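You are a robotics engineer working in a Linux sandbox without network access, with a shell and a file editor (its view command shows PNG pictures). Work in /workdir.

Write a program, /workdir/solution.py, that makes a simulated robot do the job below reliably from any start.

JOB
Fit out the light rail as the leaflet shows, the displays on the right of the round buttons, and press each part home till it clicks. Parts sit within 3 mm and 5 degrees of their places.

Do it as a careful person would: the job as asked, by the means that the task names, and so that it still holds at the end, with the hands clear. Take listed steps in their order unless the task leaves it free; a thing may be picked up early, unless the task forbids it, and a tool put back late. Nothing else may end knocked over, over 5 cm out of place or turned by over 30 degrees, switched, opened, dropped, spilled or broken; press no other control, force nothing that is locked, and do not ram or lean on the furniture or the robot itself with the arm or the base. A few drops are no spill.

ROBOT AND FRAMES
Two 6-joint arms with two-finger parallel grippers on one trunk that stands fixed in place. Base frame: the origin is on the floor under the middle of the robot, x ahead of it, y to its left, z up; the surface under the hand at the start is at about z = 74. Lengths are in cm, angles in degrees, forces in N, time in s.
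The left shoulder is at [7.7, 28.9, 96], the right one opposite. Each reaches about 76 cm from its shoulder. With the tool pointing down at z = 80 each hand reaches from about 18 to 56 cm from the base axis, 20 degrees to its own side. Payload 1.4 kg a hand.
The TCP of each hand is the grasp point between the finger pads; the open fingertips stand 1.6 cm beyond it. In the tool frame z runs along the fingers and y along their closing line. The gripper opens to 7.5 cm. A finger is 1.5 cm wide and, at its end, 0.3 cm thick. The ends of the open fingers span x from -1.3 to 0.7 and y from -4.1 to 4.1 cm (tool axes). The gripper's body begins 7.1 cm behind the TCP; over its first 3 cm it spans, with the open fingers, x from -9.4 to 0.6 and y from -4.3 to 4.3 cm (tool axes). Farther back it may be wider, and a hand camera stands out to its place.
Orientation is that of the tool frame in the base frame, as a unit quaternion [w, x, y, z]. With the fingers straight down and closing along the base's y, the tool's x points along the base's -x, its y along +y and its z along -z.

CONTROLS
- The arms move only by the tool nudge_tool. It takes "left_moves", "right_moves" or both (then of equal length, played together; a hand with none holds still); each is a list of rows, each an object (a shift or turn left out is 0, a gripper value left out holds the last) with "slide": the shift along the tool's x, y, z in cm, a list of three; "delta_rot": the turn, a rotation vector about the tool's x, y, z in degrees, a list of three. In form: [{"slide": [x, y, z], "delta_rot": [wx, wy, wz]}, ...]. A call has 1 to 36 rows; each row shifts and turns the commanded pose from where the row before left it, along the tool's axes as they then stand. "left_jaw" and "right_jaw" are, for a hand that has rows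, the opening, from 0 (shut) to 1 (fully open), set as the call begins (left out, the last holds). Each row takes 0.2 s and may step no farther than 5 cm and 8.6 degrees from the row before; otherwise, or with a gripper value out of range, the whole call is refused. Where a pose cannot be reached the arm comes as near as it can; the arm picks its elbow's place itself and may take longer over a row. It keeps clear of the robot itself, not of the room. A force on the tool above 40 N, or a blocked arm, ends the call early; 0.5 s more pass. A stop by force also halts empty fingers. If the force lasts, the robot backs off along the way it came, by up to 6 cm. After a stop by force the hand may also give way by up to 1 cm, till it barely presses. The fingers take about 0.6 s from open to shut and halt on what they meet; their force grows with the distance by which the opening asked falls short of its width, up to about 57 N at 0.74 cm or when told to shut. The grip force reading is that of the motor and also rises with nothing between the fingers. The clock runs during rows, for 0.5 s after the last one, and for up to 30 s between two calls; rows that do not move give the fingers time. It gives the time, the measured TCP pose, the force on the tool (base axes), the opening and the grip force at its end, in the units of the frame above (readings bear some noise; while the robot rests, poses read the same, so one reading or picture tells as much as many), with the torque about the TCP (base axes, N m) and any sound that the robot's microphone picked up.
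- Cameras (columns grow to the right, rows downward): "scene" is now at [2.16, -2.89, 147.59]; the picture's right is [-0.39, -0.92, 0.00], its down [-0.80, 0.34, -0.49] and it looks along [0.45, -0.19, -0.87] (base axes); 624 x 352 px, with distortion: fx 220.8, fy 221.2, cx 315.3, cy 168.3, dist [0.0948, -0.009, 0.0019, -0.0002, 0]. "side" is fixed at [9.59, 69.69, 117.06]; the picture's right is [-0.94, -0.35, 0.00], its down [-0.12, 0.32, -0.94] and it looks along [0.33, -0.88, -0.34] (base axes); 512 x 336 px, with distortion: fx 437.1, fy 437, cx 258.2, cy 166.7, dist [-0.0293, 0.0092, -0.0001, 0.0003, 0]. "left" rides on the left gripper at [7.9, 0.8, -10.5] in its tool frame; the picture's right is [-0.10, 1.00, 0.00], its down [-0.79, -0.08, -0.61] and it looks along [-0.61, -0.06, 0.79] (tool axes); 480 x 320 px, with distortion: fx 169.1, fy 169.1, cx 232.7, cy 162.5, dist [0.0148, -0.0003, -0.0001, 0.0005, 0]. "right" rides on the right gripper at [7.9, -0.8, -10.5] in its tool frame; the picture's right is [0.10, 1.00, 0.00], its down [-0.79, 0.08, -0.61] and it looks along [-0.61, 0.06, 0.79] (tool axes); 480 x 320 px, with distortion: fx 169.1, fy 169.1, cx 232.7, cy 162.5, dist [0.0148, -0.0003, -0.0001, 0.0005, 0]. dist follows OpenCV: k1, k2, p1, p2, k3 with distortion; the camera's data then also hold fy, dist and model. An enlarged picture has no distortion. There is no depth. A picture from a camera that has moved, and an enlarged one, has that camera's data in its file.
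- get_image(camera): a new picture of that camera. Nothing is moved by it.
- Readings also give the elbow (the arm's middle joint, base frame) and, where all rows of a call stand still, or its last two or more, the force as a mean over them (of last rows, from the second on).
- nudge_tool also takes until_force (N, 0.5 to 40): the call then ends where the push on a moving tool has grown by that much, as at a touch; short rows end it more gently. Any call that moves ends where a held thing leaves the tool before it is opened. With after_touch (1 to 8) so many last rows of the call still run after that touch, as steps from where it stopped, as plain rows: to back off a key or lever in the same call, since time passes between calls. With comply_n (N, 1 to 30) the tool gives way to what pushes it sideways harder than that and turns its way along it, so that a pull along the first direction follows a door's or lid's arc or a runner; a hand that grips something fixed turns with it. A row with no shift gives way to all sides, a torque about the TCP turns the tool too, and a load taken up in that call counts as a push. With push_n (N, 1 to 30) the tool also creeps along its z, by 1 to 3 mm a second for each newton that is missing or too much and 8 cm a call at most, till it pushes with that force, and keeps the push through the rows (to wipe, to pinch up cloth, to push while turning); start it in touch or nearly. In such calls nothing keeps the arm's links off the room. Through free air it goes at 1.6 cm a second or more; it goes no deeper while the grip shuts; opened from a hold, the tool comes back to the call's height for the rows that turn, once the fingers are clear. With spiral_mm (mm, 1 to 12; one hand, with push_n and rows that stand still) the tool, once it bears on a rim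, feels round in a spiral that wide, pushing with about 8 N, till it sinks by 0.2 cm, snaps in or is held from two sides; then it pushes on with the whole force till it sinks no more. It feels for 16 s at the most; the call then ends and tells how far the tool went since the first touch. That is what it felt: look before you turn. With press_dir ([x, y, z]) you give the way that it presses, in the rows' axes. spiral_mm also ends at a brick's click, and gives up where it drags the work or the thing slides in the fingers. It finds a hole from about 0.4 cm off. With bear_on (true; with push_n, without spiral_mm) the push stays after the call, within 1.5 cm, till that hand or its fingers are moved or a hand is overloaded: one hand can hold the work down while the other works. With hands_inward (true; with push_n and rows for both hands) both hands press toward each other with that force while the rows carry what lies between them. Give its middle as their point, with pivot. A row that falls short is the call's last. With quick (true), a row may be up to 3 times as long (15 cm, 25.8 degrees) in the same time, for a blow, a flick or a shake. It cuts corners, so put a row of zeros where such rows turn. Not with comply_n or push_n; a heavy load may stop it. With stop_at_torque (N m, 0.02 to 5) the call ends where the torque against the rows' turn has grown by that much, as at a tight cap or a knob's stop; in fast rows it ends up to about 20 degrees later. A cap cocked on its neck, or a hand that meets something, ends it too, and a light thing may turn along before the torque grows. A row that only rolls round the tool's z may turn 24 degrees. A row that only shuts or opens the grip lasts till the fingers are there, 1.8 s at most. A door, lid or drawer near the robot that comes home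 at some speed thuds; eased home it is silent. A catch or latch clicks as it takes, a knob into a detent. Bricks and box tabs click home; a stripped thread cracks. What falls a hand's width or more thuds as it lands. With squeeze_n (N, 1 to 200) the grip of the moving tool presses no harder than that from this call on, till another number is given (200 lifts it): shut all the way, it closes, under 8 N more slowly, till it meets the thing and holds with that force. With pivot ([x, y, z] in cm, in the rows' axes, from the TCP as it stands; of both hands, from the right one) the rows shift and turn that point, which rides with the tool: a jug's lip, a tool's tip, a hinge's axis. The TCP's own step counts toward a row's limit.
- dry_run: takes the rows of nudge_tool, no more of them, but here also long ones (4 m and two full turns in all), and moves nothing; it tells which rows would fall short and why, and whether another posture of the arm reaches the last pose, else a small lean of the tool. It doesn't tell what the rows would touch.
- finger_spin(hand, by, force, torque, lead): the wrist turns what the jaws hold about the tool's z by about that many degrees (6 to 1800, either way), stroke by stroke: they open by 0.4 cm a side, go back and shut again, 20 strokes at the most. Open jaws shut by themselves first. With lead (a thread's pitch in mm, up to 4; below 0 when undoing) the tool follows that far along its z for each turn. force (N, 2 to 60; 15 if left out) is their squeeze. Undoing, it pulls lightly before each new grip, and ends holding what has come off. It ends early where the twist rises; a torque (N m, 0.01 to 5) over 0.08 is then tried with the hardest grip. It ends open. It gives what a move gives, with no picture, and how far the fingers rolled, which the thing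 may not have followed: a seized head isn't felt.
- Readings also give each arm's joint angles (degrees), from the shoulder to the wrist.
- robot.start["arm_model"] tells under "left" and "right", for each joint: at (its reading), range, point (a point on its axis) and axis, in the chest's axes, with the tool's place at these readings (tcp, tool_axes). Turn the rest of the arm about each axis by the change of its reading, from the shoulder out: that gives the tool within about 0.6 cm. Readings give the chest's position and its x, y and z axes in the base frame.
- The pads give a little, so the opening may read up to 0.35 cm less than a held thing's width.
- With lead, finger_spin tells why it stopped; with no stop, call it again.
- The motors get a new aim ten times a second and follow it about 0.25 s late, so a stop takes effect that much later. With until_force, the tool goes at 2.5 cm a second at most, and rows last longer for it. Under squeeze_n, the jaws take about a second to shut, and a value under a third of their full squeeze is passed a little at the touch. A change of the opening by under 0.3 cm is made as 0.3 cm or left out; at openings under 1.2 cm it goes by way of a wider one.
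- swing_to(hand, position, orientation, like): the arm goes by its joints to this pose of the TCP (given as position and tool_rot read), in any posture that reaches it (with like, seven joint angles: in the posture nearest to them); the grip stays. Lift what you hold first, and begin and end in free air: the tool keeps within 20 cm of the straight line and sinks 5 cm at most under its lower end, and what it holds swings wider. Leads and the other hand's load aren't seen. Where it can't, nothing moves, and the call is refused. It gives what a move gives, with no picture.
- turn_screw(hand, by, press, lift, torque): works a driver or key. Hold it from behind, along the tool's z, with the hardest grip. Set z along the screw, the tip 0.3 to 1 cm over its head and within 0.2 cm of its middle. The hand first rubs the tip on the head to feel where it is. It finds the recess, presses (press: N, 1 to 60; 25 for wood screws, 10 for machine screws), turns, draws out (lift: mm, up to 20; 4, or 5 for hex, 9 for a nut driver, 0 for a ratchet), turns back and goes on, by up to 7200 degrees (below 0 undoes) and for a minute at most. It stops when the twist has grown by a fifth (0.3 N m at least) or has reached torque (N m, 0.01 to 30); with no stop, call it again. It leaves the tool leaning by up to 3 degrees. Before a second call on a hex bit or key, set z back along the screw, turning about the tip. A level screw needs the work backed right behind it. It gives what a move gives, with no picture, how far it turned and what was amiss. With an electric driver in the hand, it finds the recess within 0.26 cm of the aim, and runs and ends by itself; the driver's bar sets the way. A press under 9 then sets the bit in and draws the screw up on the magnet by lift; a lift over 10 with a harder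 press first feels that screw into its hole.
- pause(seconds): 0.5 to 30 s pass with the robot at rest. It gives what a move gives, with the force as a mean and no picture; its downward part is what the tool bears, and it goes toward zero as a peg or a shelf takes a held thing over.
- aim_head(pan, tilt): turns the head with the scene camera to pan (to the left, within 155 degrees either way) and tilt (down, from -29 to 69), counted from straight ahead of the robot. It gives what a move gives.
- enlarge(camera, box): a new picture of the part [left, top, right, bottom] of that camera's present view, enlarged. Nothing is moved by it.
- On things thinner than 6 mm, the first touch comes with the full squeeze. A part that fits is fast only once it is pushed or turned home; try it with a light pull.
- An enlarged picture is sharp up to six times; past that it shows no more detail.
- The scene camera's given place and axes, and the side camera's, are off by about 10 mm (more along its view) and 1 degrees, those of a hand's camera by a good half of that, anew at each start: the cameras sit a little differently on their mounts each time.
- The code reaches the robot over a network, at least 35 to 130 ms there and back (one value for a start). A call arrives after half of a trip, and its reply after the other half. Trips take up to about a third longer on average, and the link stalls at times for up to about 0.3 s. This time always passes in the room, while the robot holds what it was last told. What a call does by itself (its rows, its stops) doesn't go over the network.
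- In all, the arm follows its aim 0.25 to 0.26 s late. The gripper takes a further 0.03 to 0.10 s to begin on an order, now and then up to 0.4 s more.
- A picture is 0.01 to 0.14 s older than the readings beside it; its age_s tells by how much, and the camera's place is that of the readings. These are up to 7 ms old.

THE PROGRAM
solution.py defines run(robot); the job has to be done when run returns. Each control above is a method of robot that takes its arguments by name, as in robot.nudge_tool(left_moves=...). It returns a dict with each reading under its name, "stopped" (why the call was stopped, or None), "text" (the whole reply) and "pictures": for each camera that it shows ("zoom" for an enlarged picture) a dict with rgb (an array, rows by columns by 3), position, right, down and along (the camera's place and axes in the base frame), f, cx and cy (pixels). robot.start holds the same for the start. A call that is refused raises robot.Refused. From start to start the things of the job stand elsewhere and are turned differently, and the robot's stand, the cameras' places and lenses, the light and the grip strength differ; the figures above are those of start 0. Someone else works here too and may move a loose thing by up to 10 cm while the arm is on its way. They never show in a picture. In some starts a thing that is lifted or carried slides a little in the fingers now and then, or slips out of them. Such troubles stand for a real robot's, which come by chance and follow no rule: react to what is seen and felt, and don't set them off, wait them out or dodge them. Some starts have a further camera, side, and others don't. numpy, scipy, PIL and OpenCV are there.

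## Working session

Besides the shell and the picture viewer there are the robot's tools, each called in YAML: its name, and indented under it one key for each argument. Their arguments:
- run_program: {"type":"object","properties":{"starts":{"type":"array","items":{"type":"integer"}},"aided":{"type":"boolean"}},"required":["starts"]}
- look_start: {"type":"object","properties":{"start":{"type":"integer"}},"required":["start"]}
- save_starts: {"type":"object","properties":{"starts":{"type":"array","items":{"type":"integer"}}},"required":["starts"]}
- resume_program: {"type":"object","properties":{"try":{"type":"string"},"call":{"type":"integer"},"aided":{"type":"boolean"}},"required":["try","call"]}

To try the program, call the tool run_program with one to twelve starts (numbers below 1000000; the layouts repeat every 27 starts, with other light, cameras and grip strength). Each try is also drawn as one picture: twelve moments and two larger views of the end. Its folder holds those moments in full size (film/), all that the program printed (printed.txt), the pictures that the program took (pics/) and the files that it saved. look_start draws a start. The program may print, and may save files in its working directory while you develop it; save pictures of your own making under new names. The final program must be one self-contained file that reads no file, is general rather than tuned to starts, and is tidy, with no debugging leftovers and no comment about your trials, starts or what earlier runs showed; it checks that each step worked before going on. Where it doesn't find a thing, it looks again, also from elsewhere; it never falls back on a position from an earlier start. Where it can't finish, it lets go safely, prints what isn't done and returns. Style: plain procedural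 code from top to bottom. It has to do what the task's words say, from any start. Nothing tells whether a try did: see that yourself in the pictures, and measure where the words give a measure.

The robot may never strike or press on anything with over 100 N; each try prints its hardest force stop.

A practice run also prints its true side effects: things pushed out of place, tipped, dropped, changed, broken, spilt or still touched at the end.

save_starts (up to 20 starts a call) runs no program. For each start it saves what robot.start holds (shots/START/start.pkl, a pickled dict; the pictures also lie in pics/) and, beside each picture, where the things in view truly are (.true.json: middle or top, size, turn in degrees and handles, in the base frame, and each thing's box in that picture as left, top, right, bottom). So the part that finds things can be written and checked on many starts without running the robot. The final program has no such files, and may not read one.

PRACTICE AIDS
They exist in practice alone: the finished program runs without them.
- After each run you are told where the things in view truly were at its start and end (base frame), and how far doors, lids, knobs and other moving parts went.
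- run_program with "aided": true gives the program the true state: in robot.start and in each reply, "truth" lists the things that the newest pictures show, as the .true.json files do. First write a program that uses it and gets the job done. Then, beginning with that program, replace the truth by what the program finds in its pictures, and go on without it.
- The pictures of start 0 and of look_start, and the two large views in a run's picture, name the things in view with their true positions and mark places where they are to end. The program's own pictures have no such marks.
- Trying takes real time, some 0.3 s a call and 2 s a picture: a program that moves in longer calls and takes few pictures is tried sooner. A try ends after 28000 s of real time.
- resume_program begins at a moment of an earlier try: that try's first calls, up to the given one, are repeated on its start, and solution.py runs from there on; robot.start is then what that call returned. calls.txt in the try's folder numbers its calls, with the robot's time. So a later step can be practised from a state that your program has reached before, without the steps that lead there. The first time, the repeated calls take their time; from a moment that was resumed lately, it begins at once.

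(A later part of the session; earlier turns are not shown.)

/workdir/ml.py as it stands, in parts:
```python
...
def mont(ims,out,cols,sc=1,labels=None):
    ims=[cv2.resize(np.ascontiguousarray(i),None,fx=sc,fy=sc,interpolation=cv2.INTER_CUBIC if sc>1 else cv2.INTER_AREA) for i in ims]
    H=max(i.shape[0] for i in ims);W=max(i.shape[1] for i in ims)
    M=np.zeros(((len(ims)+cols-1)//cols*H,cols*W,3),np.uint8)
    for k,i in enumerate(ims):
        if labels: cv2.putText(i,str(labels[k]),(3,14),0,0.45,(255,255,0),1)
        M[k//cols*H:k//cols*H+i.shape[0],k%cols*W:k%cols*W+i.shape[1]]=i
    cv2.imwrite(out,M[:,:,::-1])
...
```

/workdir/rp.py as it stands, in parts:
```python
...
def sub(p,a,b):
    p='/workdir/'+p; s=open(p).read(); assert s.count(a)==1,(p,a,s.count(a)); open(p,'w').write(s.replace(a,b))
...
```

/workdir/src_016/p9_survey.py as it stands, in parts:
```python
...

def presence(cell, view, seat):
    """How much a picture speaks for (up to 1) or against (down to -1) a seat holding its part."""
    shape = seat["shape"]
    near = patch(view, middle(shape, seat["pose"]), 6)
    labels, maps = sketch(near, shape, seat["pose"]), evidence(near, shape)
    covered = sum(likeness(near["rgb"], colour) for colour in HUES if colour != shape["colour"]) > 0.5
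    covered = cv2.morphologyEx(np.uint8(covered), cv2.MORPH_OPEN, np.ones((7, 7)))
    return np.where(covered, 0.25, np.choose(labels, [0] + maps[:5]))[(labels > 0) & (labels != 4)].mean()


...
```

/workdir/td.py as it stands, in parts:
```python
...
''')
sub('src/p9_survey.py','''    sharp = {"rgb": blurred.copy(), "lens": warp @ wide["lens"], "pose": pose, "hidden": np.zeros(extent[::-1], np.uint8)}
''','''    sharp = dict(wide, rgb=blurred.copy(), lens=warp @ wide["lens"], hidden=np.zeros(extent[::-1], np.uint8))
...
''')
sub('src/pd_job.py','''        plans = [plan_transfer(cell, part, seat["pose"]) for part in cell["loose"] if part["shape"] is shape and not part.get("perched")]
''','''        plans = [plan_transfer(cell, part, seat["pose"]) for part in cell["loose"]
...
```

run_program:
  starts: [122,123,125,126,127,128,130,131,132,115,111,134]

```text
start 122: the program ran to its end; ended at 962 s after 590 calls; force stops 0; side effects: none; picture: runs/017_start122/film.png
truly, at the start (base frame, cm): end terminator middle [35.0, 8.6, 75.0], turned 38.0 degrees; zone controller middle [58.2, 9.9, 75.6], turned -46.0 degrees; light module middle [35.9, -32.1, 75.3], turned 160.0 degrees; blank cover middle [42.8, -44.5, 75.1], turned -108.0 degrees; light module middle [56.1, 25.7, 75.3], turned 112.0 degrees; blank cover middle [56.2, -47.2, 75.1], turned 52.0 degrees; light module middle [54.0, -25.4, 75.3], turned 12.0 degrees; blank cover middle [43.1, 3.7, 75.1], turned -15.0 degrees; light module middle [37.3, -15.7, 75.3], turned 156.0 degrees; end terminator middle [37.7, -6.9, 75.0], turned 35.0 degrees; beacon middle [63.9, 19.5, 75.5], turned 155.0 degrees
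truly, at the end (base frame, cm): end terminator middle [48.0, -35.4, 77.1], turned -108.0 degrees; zone controller middle [48.0, 5.8, 77.2], turned -90.0 degrees; light module middle [48.0, -0.7, 76.9], turned -90.0 degrees; blank cover middle [48.0, -5.7, 76.7], turned -91.0 degrees; light module middle [48.0, -10.6, 76.9], turned -90.0 degrees; blank cover middle [48.0, -15.6, 76.7], turned 91.0 degrees; light module middle [48.0, -20.5, 76.9], turned -90.0 degrees; blank cover middle [48.0, -25.5, 76.7], turned 90.0 degrees; light module middle [48.0, -30.5, 76.9], turned -90.0 degrees; end terminator middle [48.0, 10.4, 77.1], turned 179.0 degrees; beacon middle [48.0, 7.0, 80.3], turned 72.0 degrees
Done: every part has clicked home on the rail.

start 123: the program ran to its end; ended at 910 s after 566 calls; force stops 0; side effects: none; picture: runs/017_start123/film.png
truly, at the start (base frame, cm): end terminator middle [50.1, 21.4, 75.0], turned 41.0 degrees; zone controller middle [35.4, -20.4, 75.6], turned -78.0 degrees; light module middle [49.4, -50.8, 75.3], turned 40.0 degrees; blank cover middle [65.8, -48.1, 75.1], turned 6.0 degrees; light module middle [37.4, 26.3, 75.3], turned 162.0 degrees; blank cover middle [60.8, -29.2, 75.1], turned 48.0 degrees; light module middle [34.2, -40.1, 75.3], turned -34.0 degrees; blank cover middle [52.6, -18.5, 75.1], turned -156.0 degrees; light module middle [51.1, 8.7, 75.3], turned -123.0 degrees; end terminator middle [34.5, 6.9, 75.0], turned 36.0 degrees; beacon middle [37.6, -9.3, 75.5], turned -24.0 degrees
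truly, at the end (base frame, cm): end terminator middle [43.0, -40.4, 77.1], turned -152.0 degrees; zone controller middle [43.0, 0.8, 77.2], turned -90.0 degrees; light module middle [43.0, -5.7, 76.9], turned -90.0 degrees; blank cover middle [43.0, -30.5, 76.7], turned -90.0 degrees; light module middle [43.0, -15.6, 76.9], turned -90.0 degrees; blank cover middle [43.0, -20.6, 76.7], turned 89.0 degrees; light module middle [43.0, -25.5, 76.9], turned -90.0 degrees; blank cover middle [43.0, -10.7, 76.7], turned 90.0 degrees; light module middle [43.0, -35.5, 76.9], turned -91.0 degrees; end terminator middle [43.0, 5.4, 77.1], turned 90.0 degrees; beacon middle [43.0, 2.0, 80.3], turned 174.0 degrees
Done: every part has clicked home on the rail.

start 125: the program ran to its end; ended at 1103 s after 696 calls; force stops 0; side effects: none; picture: runs/017_start125/film.png
truly, at the start (base frame, cm): end terminator middle [53.9, 27.5, 75.0], turned -9.0 degrees; zone controller middle [64.5, -5.3, 75.6], turned 143.0 degrees; light module middle [63.3, -15.3, 75.3], turned -171.0 degrees; blank cover middle [56.8, -41.7, 75.1], turned 72.0 degrees; light module middle [37.5, 8.9, 75.3], turned 106.0 degrees; blank cover middle [48.4, -21.5, 75.1], turned 7.0 degrees; light module middle [44.1, -10.1, 75.3], turned 91.0 degrees; blank cover middle [67.1, -27.1, 75.1], turned 43.0 degrees; light module middle [73.9, 28.2, 75.3], turned -110.0 degrees; end terminator middle [69.1, 2.8, 75.0], turned -144.0 degrees; beacon middle [46.3, 7.2, 75.5], turned 30.0 degrees
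truly, at the end (base frame, cm): end terminator middle [53.0, -35.4, 77.1], turned -109.0 degrees; zone controller middle [53.0, 5.8, 77.2], turned -90.0 degrees; light module middle [53.0, -0.7, 76.9], turned -90.0 degrees; blank cover middle [53.0, -5.7, 76.7], turned 89.0 degrees; light module middle [53.0, -10.6, 76.9], turned -90.0 degrees; blank cover middle [53.0, -25.5, 76.7], turned 90.0 degrees; light module middle [53.0, -20.5, 76.9], turned -90.0 degrees; blank cover middle [53.0, -15.6, 76.7], turned 90.0 degrees; light module middle [53.0, -30.5, 76.9], turned -90.0 degrees; end terminator middle [53.0, 10.4, 77.1], turned 18.0 degrees; beacon middle [53.0, 7.0, 80.3], turned -124.0 degrees
Done: every part has clicked home on the rail.

start 126: the program ran to its end; ended at 1280 s after 781 calls; force stops 2, the hardest at 43 N; side effects: none; picture: runs/017_start126/film.png
truly, at the start (base frame, cm): end terminator middle [55.2, -0.6, 75.0], turned 19.0 degrees; zone controller middle [54.2, -24.8, 75.6], turned 12.0 degrees; light module middle [61.0, -61.0, 75.3], turned -71.0 degrees; blank cover middle [53.4, -50.3, 75.1], turned -108.0 degrees; light module middle [56.3, 15.3, 75.3], turned -169.0 degrees; blank cover middle [63.0, -39.1, 75.1], turned -150.0 degrees; light module middle [49.4, -59.4, 75.3], turned 26.0 degrees; blank cover middle [42.6, -9.6, 75.1], turned 6.0 degrees; light module middle [43.5, -24.9, 75.3], turned 86.0 degrees; end terminator middle [59.5, -8.2, 75.0], turned 73.0 degrees; beacon middle [41.0, 7.9, 75.5], turned 87.0 degrees
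truly, at the end (base frame, cm): end terminator middle [48.0, -40.4, 77.1], turned -106.0 degrees; zone controller middle [48.0, 0.8, 77.2], turned -90.0 degrees; light module middle [48.0, -5.7, 76.9], turned -90.0 degrees; blank cover middle [48.0, -20.6, 76.7], turned -90.0 degrees; light module middle [48.0, -15.6, 76.9], turned -90.0 degrees; blank cover middle [48.0, -30.5, 76.7], turned 92.0 degrees; light module middle [48.0, -25.5, 76.9], turned -90.0 degrees; blank cover middle [48.0, -10.7, 76.7], turned 89.0 degrees; light module middle [48.0, -35.5, 76.9], turned -90.0 degrees; end terminator middle [48.0, 5.4, 77.1], turned 5.0 degrees; beacon middle [48.0, 2.0, 80.3], turned 75.0 degrees
Done: every part has clicked home on the rail.

start 127: the program ran to its end; ended at 1241 s after 741 calls; force stops 0; side effects: none; picture: runs/017_start127/film.png
truly, at the start (base frame, cm): end terminator middle [43.8, 29.6, 75.0], turned 36.0 degrees; zone controller middle [58.4, -11.5, 75.6], turned -87.0 degrees; light module middle [56.9, -43.7, 75.3], turned -98.0 degrees; blank cover middle [63.7, -41.9, 75.1], turned -39.0 degrees; light module middle [58.9, 13.4, 75.3], turned -72.0 degrees; blank cover middle [47.9, -47.9, 75.1], turned -138.0 degrees; light module middle [64.4, -29.5, 75.3], turned -155.0 degrees; blank cover middle [44.1, -34.5, 75.1], turned -2.0 degrees; light module middle [41.7, -15.1, 75.3], turned 61.0 degrees; end terminator middle [55.9, 20.6, 75.0], turned 180.0 degrees; beacon middle [38.4, 5.0, 75.5], turned -105.0 degrees
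truly, at the end (base frame, cm): end terminator middle [48.0, -35.4, 77.1], turned -114.0 degrees; zone controller middle [48.0, 5.8, 77.2], turned -90.0 degrees; light module middle [48.0, -0.7, 76.9], turned -90.0 degrees; blank cover middle [48.0, -15.6, 76.7], turned -90.0 degrees; light module middle [48.0, -10.6, 76.9], turned -90.0 degrees; blank cover middle [48.0, -5.7, 76.7], turned -90.0 degrees; light module middle [48.0, -20.5, 76.9], turned -91.0 degrees; blank cover middle [48.0, -25.5, 76.7], turned 89.0 degrees; light module middle [48.0, -30.5, 76.9], turned -90.0 degrees; end terminator middle [48.0, 10.4, 77.1], turned 76.0 degrees; beacon middle [48.0, 7.0, 80.3], turned 63.0 degrees
Done: every part has clicked home on the rail.

start 128: the program ran to its end; ended at 953 s after 611 calls; force stops 0; side effects: none; picture: runs/017_start128/film.png
truly, at the start (base frame, cm): end terminator middle [39.4, 32.3, 75.0], turned -51.0 degrees; zone controller middle [41.0, -3.8, 75.6], turned -124.0 degrees; light module middle [33.7, -30.5, 75.3], turned -96.0 degrees; blank cover middle [40.7, -48.5, 75.1], turned 130.0 degrees; light module middle [56.2, 25.2, 75.3], turned 52.0 degrees; blank cover middle [70.6, -33.9, 75.1], turned 100.0 degrees; light module middle [39.2, -21.5, 75.3], turned -142.0 degrees; blank cover middle [52.1, -23.8, 75.1], turned -179.0 degrees; light module middle [61.0, -3.2, 75.3], turned 175.0 degrees; end terminator middle [32.7, 12.7, 75.0], turned -36.0 degrees; beacon middle [52.9, 0.7, 75.5], turned 120.0 degrees
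truly, at the end (base frame, cm): end terminator middle [48.0, -30.4, 77.1], turned -116.0 degrees; zone controller middle [48.0, 10.8, 77.2], turned -90.0 degrees; light module middle [48.0, 4.3, 76.9], turned -90.0 degrees; blank cover middle [48.0, -0.7, 76.7], turned 91.0 degrees; light module middle [48.0, -5.6, 76.9], turned -90.0 degrees; blank cover middle [48.0, -20.5, 76.7], turned 90.0 degrees; light module middle [48.0, -15.5, 76.9], turned -90.0 degrees; blank cover middle [48.0, -10.6, 76.7], turned -91.0 degrees; light module middle [48.0, -25.5, 76.9], turned -90.0 degrees; end terminator middle [48.0, 15.4, 77.1], turned 76.0 degrees; beacon middle [48.0, 12.0, 80.3], turned 45.0 degrees
Done: every part has clicked home on the rail.

start 130: the program ran to its end; ended at 825 s after 556 calls; force stops 0; side effects: none; picture: runs/017_start130/film.png
truly, at the start (base frame, cm): end terminator middle [62.3, 11.0, 75.0], turned -23.0 degrees; zone controller middle [37.2, -15.4, 75.6], turned -164.0 degrees; light module middle [57.8, -43.2, 75.3], turned 11.0 degrees; blank cover middle [23.3, -27.2, 75.1], turned 154.0 degrees; light module middle [38.0, 28.2, 75.3], turned 100.0 degrees; blank cover middle [35.7, -24.9, 75.1], turned -144.0 degrees; light module middle [35.4, -49.8, 75.3], turned -2.0 degrees; blank cover middle [51.1, -36.0, 75.1], turned 159.0 degrees; light module middle [50.3, -26.5, 75.3], turned -46.0 degrees; end terminator middle [49.0, -9.0, 75.0], turned 26.0 degrees; beacon middle [50.4, 22.2, 75.5], turned 111.0 degrees
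truly, at the end (base frame, cm): end terminator middle [43.0, -40.4, 77.1], turned -126.0 degrees; zone controller middle [43.0, 0.8, 77.2], turned -89.0 degrees; light module middle [43.0, -5.7, 76.9], turned -90.0 degrees; blank cover middle [43.0, -30.5, 76.7], turned 90.0 degrees; light module middle [43.0, -15.6, 76.9], turned -89.0 degrees; blank cover middle [43.0, -20.6, 76.7], turned -90.0 degrees; light module middle [43.0, -25.5, 76.9], turned -91.0 degrees; blank cover middle [43.0, -10.7, 76.7], turned -90.0 degrees; light module middle [43.0, -35.5, 77.0], turned -91.0 degrees; end terminator middle [43.0, 5.4, 77.1], turned 63.0 degrees; beacon middle [43.0, 2.0, 80.3], turned 71.0 degrees
Done: every part has clicked home on the rail.

start 131: the program ran to its end; ended at 966 s after 613 calls; force stops 0; side effects: none; picture: runs/017_start131/film.png
truly, at the start (base frame, cm): end terminator middle [63.4, -12.8, 75.0], turned 43.0 degrees; zone controller middle [57.1, -21.7, 75.6], turned 120.0 degrees; light module middle [42.0, -37.0, 75.3], turned 68.0 degrees; blank cover middle [48.2, -64.2, 75.1], turned -86.0 degrees; light module middle [58.8, 0.5, 75.3], turned -161.0 degrees; blank cover middle [46.9, -53.1, 75.1], turned 145.0 degrees; light module middle [36.7, -46.3, 75.3], turned 133.0 degrees; blank cover middle [57.0, -29.7, 75.1], turned -74.0 degrees; light module middle [33.4, -26.6, 75.3], turned 136.0 degrees; end terminator middle [65.1, -22.2, 75.0], turned 139.0 degrees; beacon middle [43.2, -2.0, 75.5], turned -124.0 degrees
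truly, at the end (base frame, cm): end terminator middle [48.0, 0.4, 77.1], turned 64.0 degrees; zone controller middle [48.0, -4.2, 77.2], turned -91.0 degrees; light module middle [48.0, -10.7, 76.9], turned -89.0 degrees; blank cover middle [48.0, -35.5, 76.7], turned -89.0 degrees; light module middle [48.0, -20.6, 76.9], turned -91.0 degrees; blank cover middle [48.0, -25.6, 76.7], turned 90.0 degrees; light module middle [48.0, -30.5, 76.9], turned -90.0 degrees; blank cover middle [48.0, -15.7, 76.7], turned -91.0 degrees; light module middle [48.0, -40.5, 76.9], turned -90.0 degrees; end terminator middle [48.0, -45.4, 77.1], turned -120.0 degrees; beacon middle [48.0, -3.0, 80.3], turned 145.0 degrees
Done: every part has clicked home on the rail.

start 132: the program ran to its end; ended at 1411 s after 902 calls; force stops 0; side effects: none; picture: runs/017_start132/film.png
truly, at the start (base frame, cm): end terminator middle [53.1, 3.5, 75.0], turned -110.0 degrees; zone controller middle [55.9, -9.7, 75.6], turned -68.0 degrees; light module middle [67.0, -51.6, 75.3], turned -47.0 degrees; blank cover middle [58.0, -59.7, 75.1], turned -140.0 degrees; light module middle [36.4, 10.1, 75.3], turned -85.0 degrees; blank cover middle [52.7, -33.4, 75.1], turned 149.0 degrees; light module middle [40.0, -31.4, 75.3], turned -8.0 degrees; blank cover middle [65.9, -22.8, 75.1], turned 54.0 degrees; light module middle [53.2, -19.5, 75.3], turned -73.0 degrees; end terminator middle [53.4, 17.6, 75.0], turned 156.0 degrees; beacon middle [37.9, -11.0, 75.5], turned 153.0 degrees
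truly, at the end (base frame, cm): end terminator middle [48.0, 5.4, 77.1], turned 68.0 degrees; zone controller middle [48.0, 0.8, 77.3], turned -90.0 degrees; light module middle [48.0, -5.7, 76.9], turned -90.0 degrees; blank cover middle [48.0, -20.6, 76.7], turned -90.0 degrees; light module middle [48.0, -15.6, 76.9], turned -90.0 degrees; blank cover middle [48.0, -10.7, 76.7], turned -89.0 degrees; light module middle [48.0, -25.5, 76.9], turned -90.0 degrees; blank cover middle [48.0, -30.5, 76.7], turned -91.0 degrees; light module middle [48.0, -35.5, 76.9], turned -91.0 degrees; end terminator middle [48.0, -40.4, 77.1], turned -16.0 degrees; beacon middle [48.0, 2.0, 80.4], turned -94.0 degrees
Done: every part has clicked home on the rail.

start 115: the program ran to its end; ended at 988 s after 645 calls; force stops 0; side effects: none; picture: runs/017_start115/film.png
truly, at the start (base frame, cm): end terminator middle [49.3, -13.8, 75.0], turned 108.0 degrees; zone controller middle [78.3, 20.0, 75.6], turned -124.0 degrees; light module middle [50.6, -54.9, 75.3], turned -38.0 degrees; blank cover middle [64.9, -19.4, 75.1], turned 8.0 degrees; light module middle [51.2, 35.5, 75.3], turned -96.0 degrees; blank cover middle [45.4, -30.1, 75.1], turned 45.0 degrees; light module middle [44.2, -21.6, 75.3], turned -69.0 degrees; blank cover middle [49.4, -37.4, 75.1], turned -158.0 degrees; light module middle [64.0, -8.0, 75.3], turned 104.0 degrees; end terminator middle [64.7, 10.4, 75.0], turned -89.0 degrees; beacon middle [46.7, 9.7, 75.5], turned -23.0 degrees
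truly, at the end (base frame, cm): end terminator middle [53.0, 15.4, 77.1], turned -90.0 degrees; zone controller middle [53.0, 10.8, 77.2], turned -90.0 degrees; light module middle [53.0, 4.3, 76.9], turned -90.0 degrees; blank cover middle [53.0, -20.5, 76.7], turned 90.0 degrees; light module middle [53.0, -5.6, 76.9], turned -90.0 degrees; blank cover middle [53.0, -0.7, 76.7], turned 90.0 degrees; light module middle [53.0, -15.5, 76.9], turned -90.0 degrees; blank cover middle [53.0, -10.6, 76.7], turned -90.0 degrees; light module middle [53.0, -25.5, 76.9], turned -90.0 degrees; end terminator middle [53.0, -30.4, 77.1], turned -109.0 degrees; beacon middle [53.0, 12.0, 80.3], turned 112.0 degrees
Done: every part has clicked home on the rail.

start 111: the program ran to its end; ended at 1090 s after 645 calls; force stops 0; side effects: none; picture: runs/017_start111/film.png
truly, at the start (base frame, cm): end terminator middle [39.6, 21.8, 75.0], turned 124.0 degrees; zone controller middle [33.6, 13.0, 75.6], turned 62.0 degrees; light module middle [62.8, -46.4, 75.3], turned -16.0 degrees; blank cover middle [29.4, -22.5, 75.1], turned 58.0 degrees; light module middle [60.3, 8.9, 75.3], turned 80.0 degrees; blank cover middle [73.9, -44.7, 75.1], turned -5.0 degrees; light module middle [31.9, -13.0, 75.3], turned -155.0 degrees; blank cover middle [50.3, -9.1, 75.1], turned -157.0 degrees; light module middle [46.9, 16.3, 75.3], turned -70.0 degrees; end terminator middle [47.1, 7.2, 75.0], turned 78.0 degrees; beacon middle [53.6, 18.1, 75.5], turned 112.0 degrees
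truly, at the end (base frame, cm): end terminator middle [43.0, -40.4, 77.1], turned -123.0 degrees; zone controller middle [43.0, 0.8, 77.2], turned -90.0 degrees; light module middle [43.0, -5.7, 76.9], turned -89.0 degrees; blank cover middle [43.0, -20.6, 76.7], turned -90.0 degrees; light module middle [43.0, -15.6, 76.9], turned -90.0 degrees; blank cover middle [43.0, -30.5, 76.7], turned -90.0 degrees; light module middle [43.0, -25.5, 76.9], turned -89.0 degrees; blank cover middle [43.0, -10.7, 76.7], turned 90.0 degrees; light module middle [43.0, -35.5, 76.9], turned -91.0 degrees; end terminator middle [43.0, 5.4, 77.1], turned -136.0 degrees; beacon middle [43.0, 2.0, 80.3], turned 76.0 degrees
Done: every part has clicked home on the rail.

start 134: the program ran to its end; ended at 1136 s after 668 calls; force stops 0; side effects: none; picture: runs/017_start134/film.png
truly, at the start (base frame, cm): end terminator middle [36.3, 9.7, 75.0], turned -171.0 degrees; zone controller middle [40.4, -0.6, 75.6], turned 83.0 degrees; light module middle [30.9, -21.4, 75.3], turned 143.0 degrees; blank cover middle [32.9, -9.7, 75.1], turned 133.0 degrees; light module middle [56.1, -5.6, 75.3], turned 67.0 degrees; blank cover middle [55.0, -32.6, 75.1], turned -154.0 degrees; light module middle [55.4, 9.2, 75.3], turned 147.0 degrees; blank cover middle [61.0, -40.8, 75.1], turned 57.0 degrees; light module middle [65.0, 24.7, 75.3], turned -82.0 degrees; end terminator middle [36.0, 18.5, 75.0], turned 59.0 degrees; beacon middle [53.8, 27.0, 75.5], turned -96.0 degrees
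truly, at the end (base frame, cm): end terminator middle [48.0, 20.4, 77.1], turned 95.0 degrees; zone controller middle [48.0, 15.8, 77.2], turned -90.0 degrees; light module middle [48.0, 9.3, 76.9], turned -90.0 degrees; blank cover middle [48.0, 4.3, 76.7], turned 90.0 degrees; light module middle [48.0, -0.6, 76.9], turned -90.0 degrees; blank cover middle [48.0, -5.6, 76.7], turned -90.0 degrees; light module middle [48.0, -10.5, 76.9], turned -89.0 degrees; blank cover middle [48.0, -15.5, 76.7], turned 91.0 degrees; light module middle [48.0, -20.5, 76.9], turned -90.0 degrees; end terminator middle [48.0, -25.4, 77.1], turned -100.0 degrees; beacon middle [48.0, 17.0, 80.3], turned 104.0 degrees
Done: every part has clicked home on the rail.
```

```bash
cd /workdir && cp solution.py final_017.py; ls runs/017_start132 runs/017_start132/pics | head -20; ls runs/017_start132/pics | wc -l; tail -130 runs/017_start132/calls.txt | cut -c1-150 | grep -v "enlarge\|get_image" | tail -70
```

```text
runs/017_start132:
calls.txt
film
film.png
pics
printed.txt
solution.py

runs/017_start132/pics:
000_left.json
000_left.png
000_right.json
000_right.png
000_scene.json
000_scene.png
000_side.json
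000_side.png
004_scene.json
004_scene.png
005_zoom.json
674
789 1216.8 s nudge_tool
790 1218.3 s nudge_tool
791 1219.5 s nudge_tool
792 1220.7 s nudge_tool
793 1222.2 s nudge_tool
794 1228.6 s nudge_tool
802 1232.4 s nudge_tool
803 1239.7 s nudge_tool
806 1241.3 s nudge_tool
807 1242.7 s nudge_tool
808 1243.6 s nudge_tool
809 1244.6 s nudge_tool
810 1246.2 s nudge_tool
811 1248.0 s nudge_tool
812 1252.3 s nudge_tool
813 1256.9 s nudge_tool
814 1261.5 s nudge_tool
815 1263.1 s nudge_tool
816 1264.6 s nudge_tool
817 1272.4 s nudge_tool
818 1273.4 s nudge_tool
826 1276.4 s nudge_tool
827 1284.3 s nudge_tool
828 1285.0 s nudge_tool
830 1287.4 s nudge_tool
832 1288.6 s nudge_tool
833 1289.8 s nudge_tool
834 1291.4 s nudge_tool
835 1293.0 s nudge_tool
836 1294.4 s nudge_tool
837 1295.8 s nudge_tool
839 1297.5 s nudge_tool
841 1299.1 s nudge_tool
842 1303.7 s nudge_tool
843 1305.3 s nudge_tool
844 1306.8 s nudge_tool
845 1314.8 s nudge_tool
846 1315.7 s nudge_tool
847 1323.5 s nudge_tool
849 1326.7 s nudge_tool
851 1328.0 s nudge_tool
852 1329.1 s nudge_tool
853 1330.7 s nudge_tool
854 1332.4 s nudge_tool
855 1333.8 s nudge_tool
856 1335.1 s nudge_tool
858 1343.0 s nudge_tool
859 1344.0 s nudge_tool
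862 1346.1 s nudge_tool
865 1347.5 s nudge_tool
868 1350.0 s nudge_tool
871 1351.7 s nudge_tool
874 1353.3 s nudge_tool
875 1354.9 s nudge_tool
876 1361.7 s nudge_tool
877 1363.1 s nudge_tool
878 1369.9 s nudge_tool
881 1371.8 s nudge_tool
882 1374.0 s nudge_tool
883 1375.7 s nudge_tool
884 1383.0 s nudge_tool
885 1384.3 s nudge_tool
886 1390.7 s nudge_tool
889 1392.4 s nudge_tool
890 1394.6 s nudge_tool
891 1396.7 s nudge_tool
892 1398.9 s nudge_tool
893 1400.7 s nudge_tool
894 1402.2 s nudge_tool
895 1410.1 s nudge_tool
```

View /workdir/runs/017_start132/film.png

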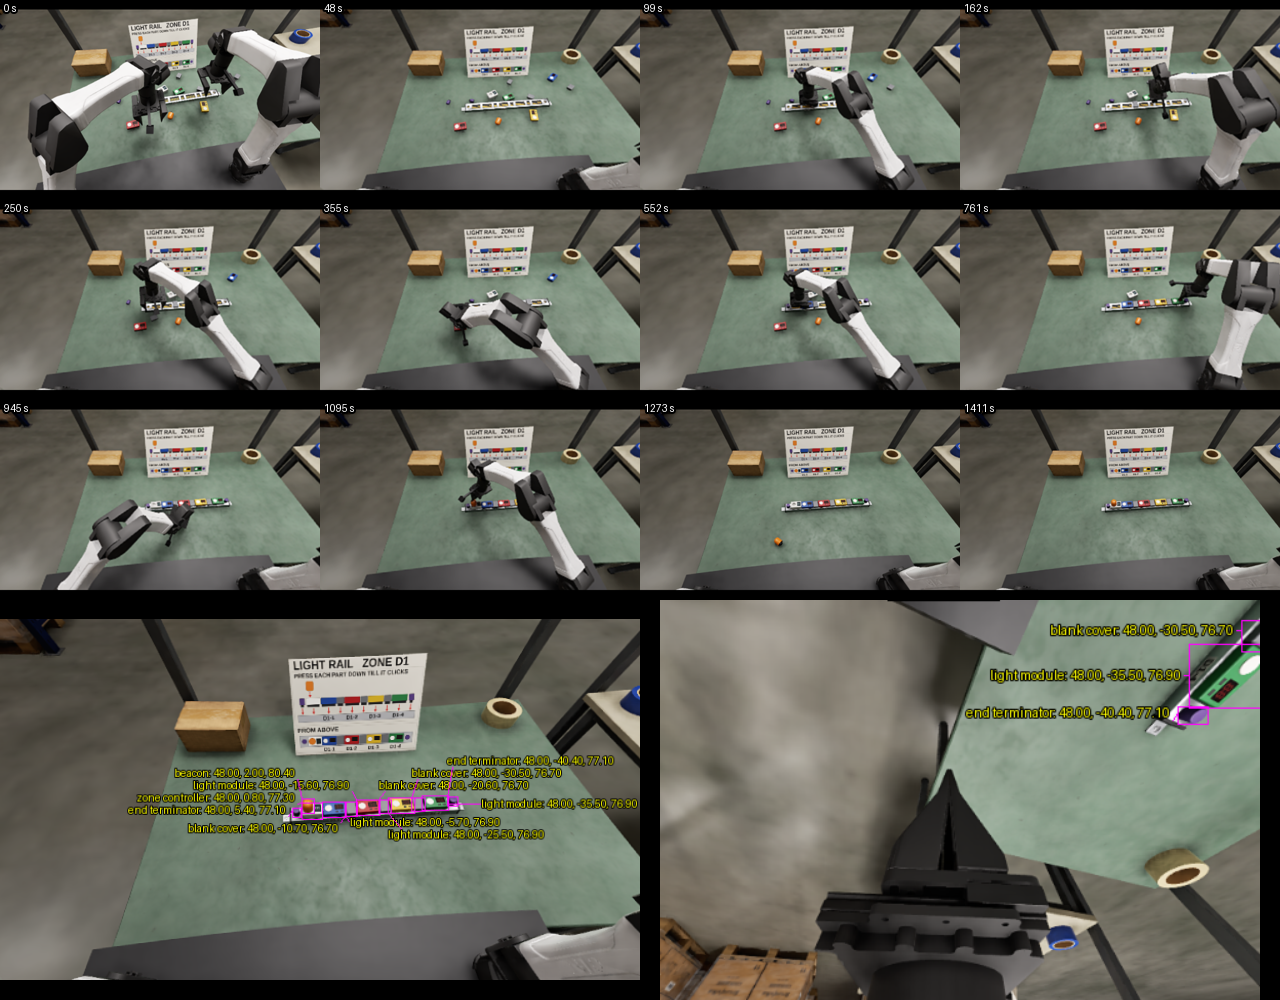

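```bash
cd /workdir && python - <<'E'
from rp import *
sub('src/p9_survey.py','def presence(cell, view, seat)','def presence(view, seat)')
s=open('src/pd_job.py').read(); open('src/pd_job.py','w').write(s.replace('presence(cell, view, seat)','presence(view, seat)'))
E
./mk.sh; python - <<'E'
import glob,cv2,sys
from ml import mont
F=[f for f in sorted(glob.glob('runs/017_start132/pics/*_zoom.png')) if int(f.split('/')[-1][:3])>585]
ims=[]
for f in F:
    im=cv2.imread(f)[...,::-1].copy()
    if im.shape[1]==480: cv2.putText(im,f.split('/')[-1][:3],(5,35),0,1.3,(255,255,0),3); ims.append(im)
print(len(ims)); mont(ims,'v/a.png',8,.45)
E
```

```text
66
```

View /workdir/v/a.png

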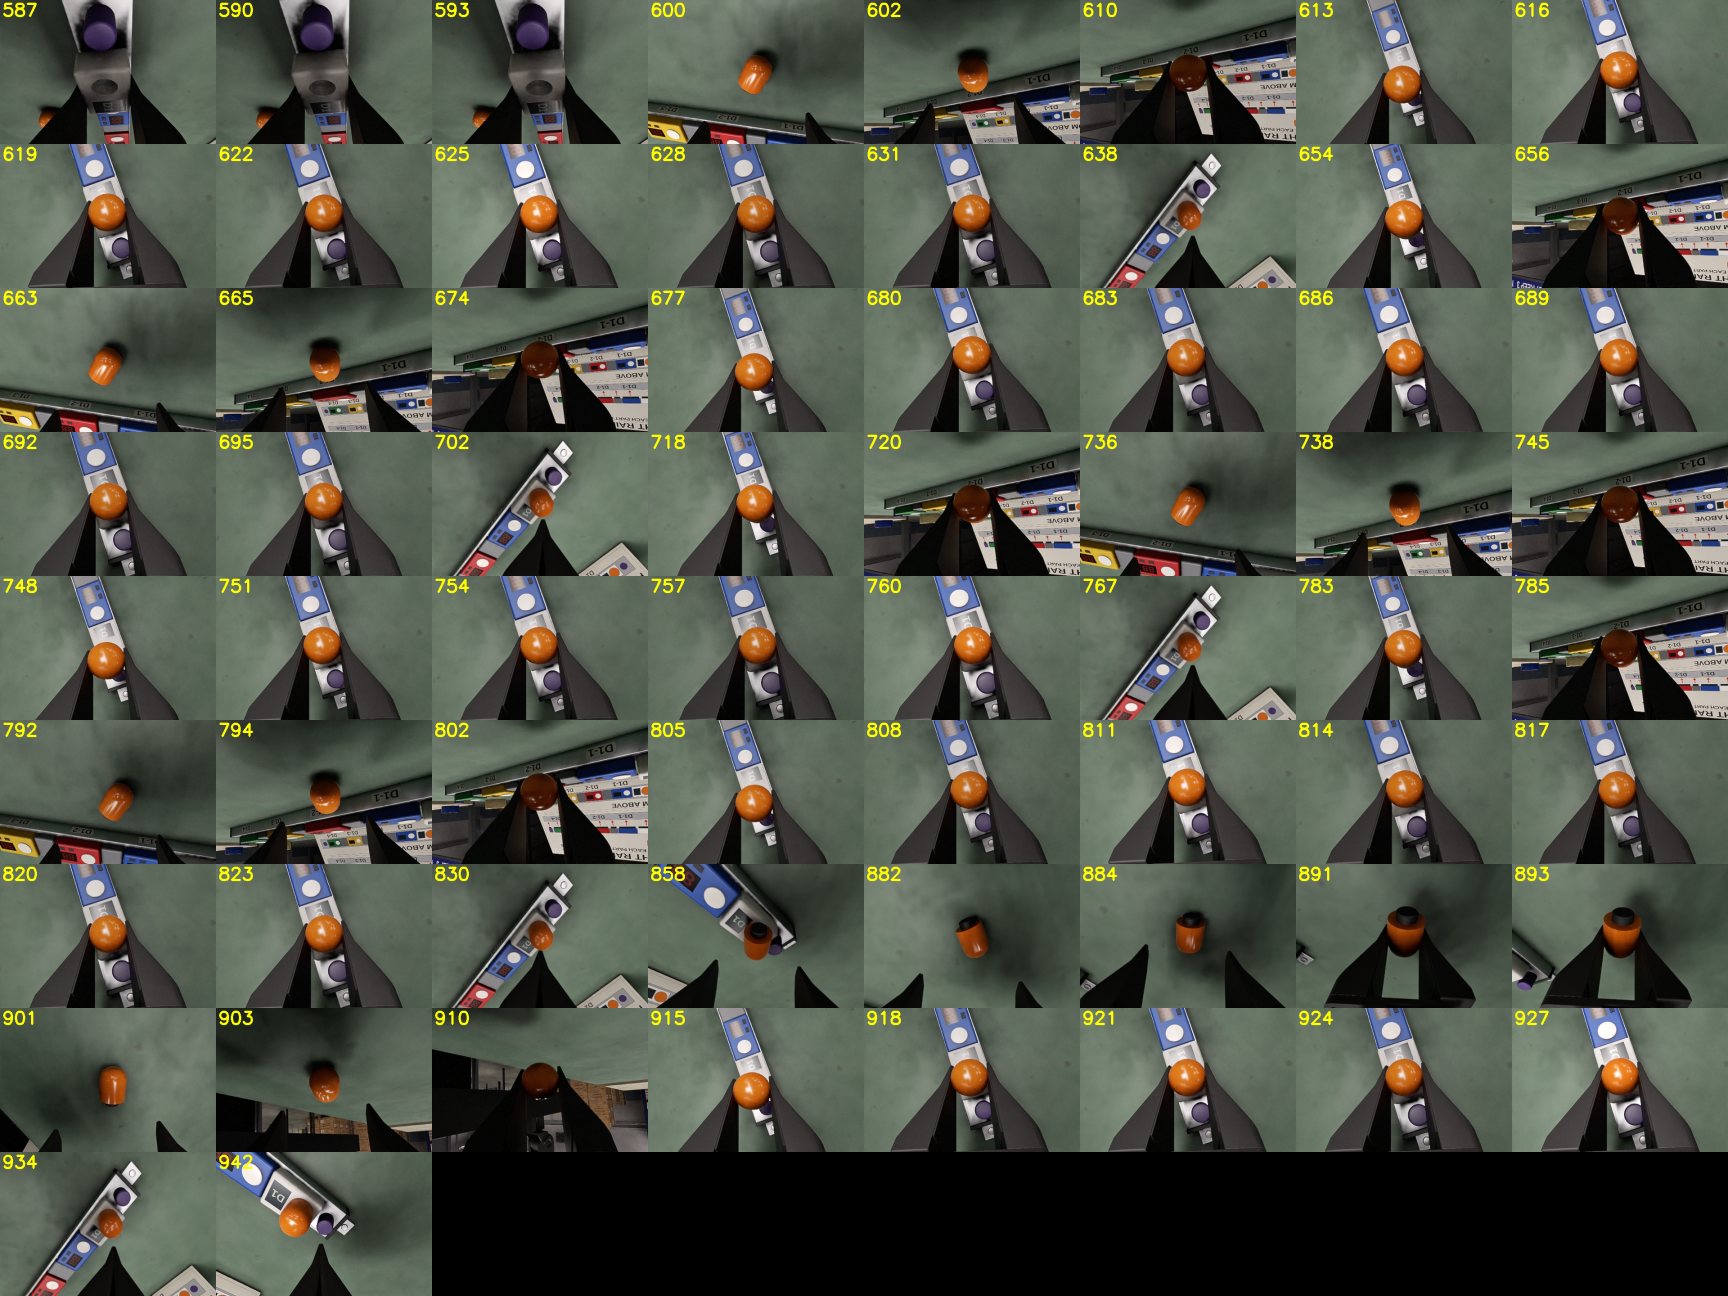

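run_program:
  starts: [132,126]
  aided: true

```text
start 132: the program ran to its end; ended at 2030 s after 1214 calls; force stops 0; side effects: pl beacon on the floor; picture: runs/018_start132/film.png
truly, at the start (base frame, cm): end terminator middle [53.1, 3.5, 75.0], turned -110.0 degrees; zone controller middle [55.9, -9.7, 75.6], turned -68.0 degrees; light module middle [67.0, -51.6, 75.3], turned -47.0 degrees; blank cover middle [58.0, -59.7, 75.1], turned -140.0 degrees; light module middle [36.4, 10.1, 75.3], turned -85.0 degrees; blank cover middle [52.7, -33.4, 75.1], turned 149.0 degrees; light module middle [40.0, -31.4, 75.3], turned -8.0 degrees; blank cover middle [65.9, -22.8, 75.1], turned 54.0 degrees; light module middle [53.2, -19.5, 75.3], turned -73.0 degrees; end terminator middle [53.4, 17.6, 75.0], turned 156.0 degrees; beacon middle [37.9, -11.0, 75.5], turned 153.0 degrees
truly, at the end (base frame, cm): end terminator middle [48.0, 5.4, 77.1], turned 68.0 degrees; zone controller middle [48.0, 0.8, 77.2], turned -90.0 degrees; light module middle [48.0, -5.7, 76.9], turned -90.0 degrees; blank cover middle [48.0, -20.6, 76.7], turned -90.0 degrees; light module middle [48.0, -15.6, 76.9], turned -90.0 degrees; blank cover middle [48.0, -10.7, 76.7], turned -89.0 degrees; light module middle [48.0, -25.5, 76.9], turned -91.0 degrees; blank cover middle [48.0, -30.5, 76.7], turned 90.0 degrees; light module middle [48.0, -35.5, 76.9], turned -90.0 degrees; end terminator middle [48.0, -40.4, 77.1], turned -133.0 degrees; beacon middle [21.3, 46.5, 1.5], turned 139.0 degrees
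Not done: not every part could be found, reached and pressed home. Still to be fitted: beacon.

start 126: the program ran to its end; ended at 1050 s after 663 calls; force stops 0; side effects: none; picture: runs/018_start126/film.png
truly, at the start (base frame, cm): end terminator middle [55.2, -0.6, 75.0], turned 19.0 degrees; zone controller middle [54.2, -24.8, 75.6], turned 12.0 degrees; light module middle [61.0, -61.0, 75.3], turned -71.0 degrees; blank cover middle [53.4, -50.3, 75.1], turned -108.0 degrees; light module middle [56.3, 15.3, 75.3], turned -169.0 degrees; blank cover middle [63.0, -39.1, 75.1], turned -150.0 degrees; light module middle [49.4, -59.4, 75.3], turned 26.0 degrees; blank cover middle [42.6, -9.6, 75.1], turned 6.0 degrees; light module middle [43.5, -24.9, 75.3], turned 86.0 degrees; end terminator middle [59.5, -8.2, 75.0], turned 73.0 degrees; beacon middle [41.0, 7.9, 75.5], turned 87.0 degrees
truly, at the end (base frame, cm): end terminator middle [48.0, -40.4, 77.1], turned -115.0 degrees; zone controller middle [48.0, 0.8, 77.2], turned -90.0 degrees; light module middle [48.0, -5.7, 76.9], turned -90.0 degrees; blank cover middle [48.0, -20.6, 76.7], turned -91.0 degrees; light module middle [48.0, -15.6, 76.9], turned -89.0 degrees; blank cover middle [48.0, -30.5, 76.7], turned 91.0 degrees; light module middle [48.0, -25.5, 76.9], turned -90.0 degrees; blank cover middle [48.0, -10.7, 76.7], turned 89.0 degrees; light module middle [48.0, -35.5, 76.9], turned -89.0 degrees; end terminator middle [48.0, 5.5, 77.1], turned -118.0 degrees; beacon middle [48.0, 2.0, 80.3], turned -2.0 degrees
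Done: every part has clicked home on the rail.
```

```bash
cd /workdir && grep -n "beacon\|pressed\|SOUND\|LOST\|pushed\|spiral\|REACH" runs/018_start132/out.txt | sed 's/^[0-9]*://; s/  */ /g' | awk -F'[][]' '$2>490' | cut -c1-130 | head -42; cat tb.py
```

```text
[500] pushed [-0.12 0.08 0.31 1.72 4.57 1.01] [-2.4, 10.6, 13.1] 874.2
[503] spiral [ 0.2 -0.07 0.6 -0.06 8.5 1.95] [-2.0, 1.1, 3.7] 877.5 / [-0.04, 0.16, -0.34]
[515] SOUND snap
[515] pressed 20 [-0. 0.3 0.06] [-4.5, -1.7, 19.1]
[568] pushed [ 0.06 -0.11 0.11 -0.31 -0.17 0.18] [-3.6, 0.5, 12.0] 984.0
[569] SOUND snap
[569] spiral [-0.01 -0.13 -0.03 -0.71 -0.08 0.1 ] [-3.8, -2.3, 2.3] 990.5 / [0.02, -0.01, -0.29]
[580] pressed 20 [-0.14 0.09 -0.17] [0.1, -2.0, 20.1]
[604] pushed [-0.06 -0.14 0.08 -0.17 -0.03 0.1 ] [-0.4, -0.4, 14.1] 1043.6
[605] SOUND snap
[605] spiral [-0.11 -0.15 -0.01 0.88 -0.29 0.19] [-0.3, 0.3, 3.0] 1051.8 / [-0.04, 0.01, -0.25]
[615] pressed 20 [ 0.02 0.08 -0.16] [-2.3, -3.9, 19.9]
[638] pushed [ 0.05 -0.05 0.25 -0.29 0.53 -0.11] [-0.2, -1.9, 13.5] 1095.8
[639] SOUND snap
[639] spiral [ 0.17 -0.05 0.16 -0.84 1.59 -0.43] [-2.4, -0.1, 3.1] 1102.3 / [0.02, -0.04, -0.25]
[649] pressed 20 [-0.01 0.13 -0.11] [-2.5, -3.2, 19.7]
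[664] LOST
[799] pushed [-0.24 0.02 1.44 0.09 0.56 0.43] [-1.8, 0.4, 14.2] 1391.1
[800] spiral [-0.46 -0.43 1.17 -0.15 -4.78 0.33] [-3.2, -2.4, 7.1] 1407.9 / [-0.49, 0.13, -0.34]
[814] pushed [ 0.03 -0.09 0.29 -0.68 0.14 0.26] [-3.2, 1.4, 13.7] 1417.9
[815] SOUND snap
[815] spiral [-0.15 -0.1 0.12 -0.3 -1.09 0.34] [-2.8, -1.1, 2.6] 1426.5 / [-0.02, 0.05, -0.31]
[825] pressed 20 [-0.1 0.05 0.08] [-2.7, -2.1, 20.7]
[852] pushed [-0.09 -0.16 -0.15 -0.61 1.43 -0.04] [-4.0, -5.9, 13.3] 1479.6
[865] SOUND snap
[865] pressed 20 [-0.11 -0.06 -0.2 ] [-1.8, -3.9, 19.5]
[870] beacon left 3.39 True [-45, 45] [ 38.83 -13.67] [47.64 -0.04]
[895] pushed [-0.25 0.14 -0.38 1.09 4.07 0.05] [-0.5, 7.5, 11.7] 1540.1
[909] pressed 20 [-0.03 0.45 -0.11] [-2.2, -4.3, 19.1]
[910] pressed 30 [-0.19 0.42 -0.61] [-4.0, -6.6, 27.2]
[911] pressed 30 [ 0.2 0.87 -0.81] [-1.2, -2.2, 25.6]
[919] LOST
[929] SURVEY [('beacon', [49.0, 1.0, 76.0, -10.0, 90.0, 10.0])]
[934] beacon left inf True [-90, 0] [48.51 2.03] [47.64 -0.04]
[942] SOUND thud, thud
[949] UNSEEN beacon
[957] STRAY beacon None
[964] STRAY beacon None
[974] UNSEEN beacon
[982] STRAY beacon None
[989] STRAY beacon None
[1074] UNSEEN beacon
# tb.py run name a b : truth of a named thing whenever it changes
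from ld import *
L=pickle.load(open('runs/'+sys.argv[1]+'/log.pkl','rb'))[1]; last=None
for i in range(int(sys.argv[3]),min(int(sys.argv[4]),len(L))+1):
    n,k,x=L[i-1]
    if isinstance(x,str) or not things(x): continue
    c=[(t['centre'],t['tilt']) for t in things(x) if sys.argv[2] in t['name']]
    if c!=last and (c or len(sys.argv)>5): print(i,n[:5],c,[x.get(h+'_position') for h in SIDES if h+'_moves' in k]); last=c
```

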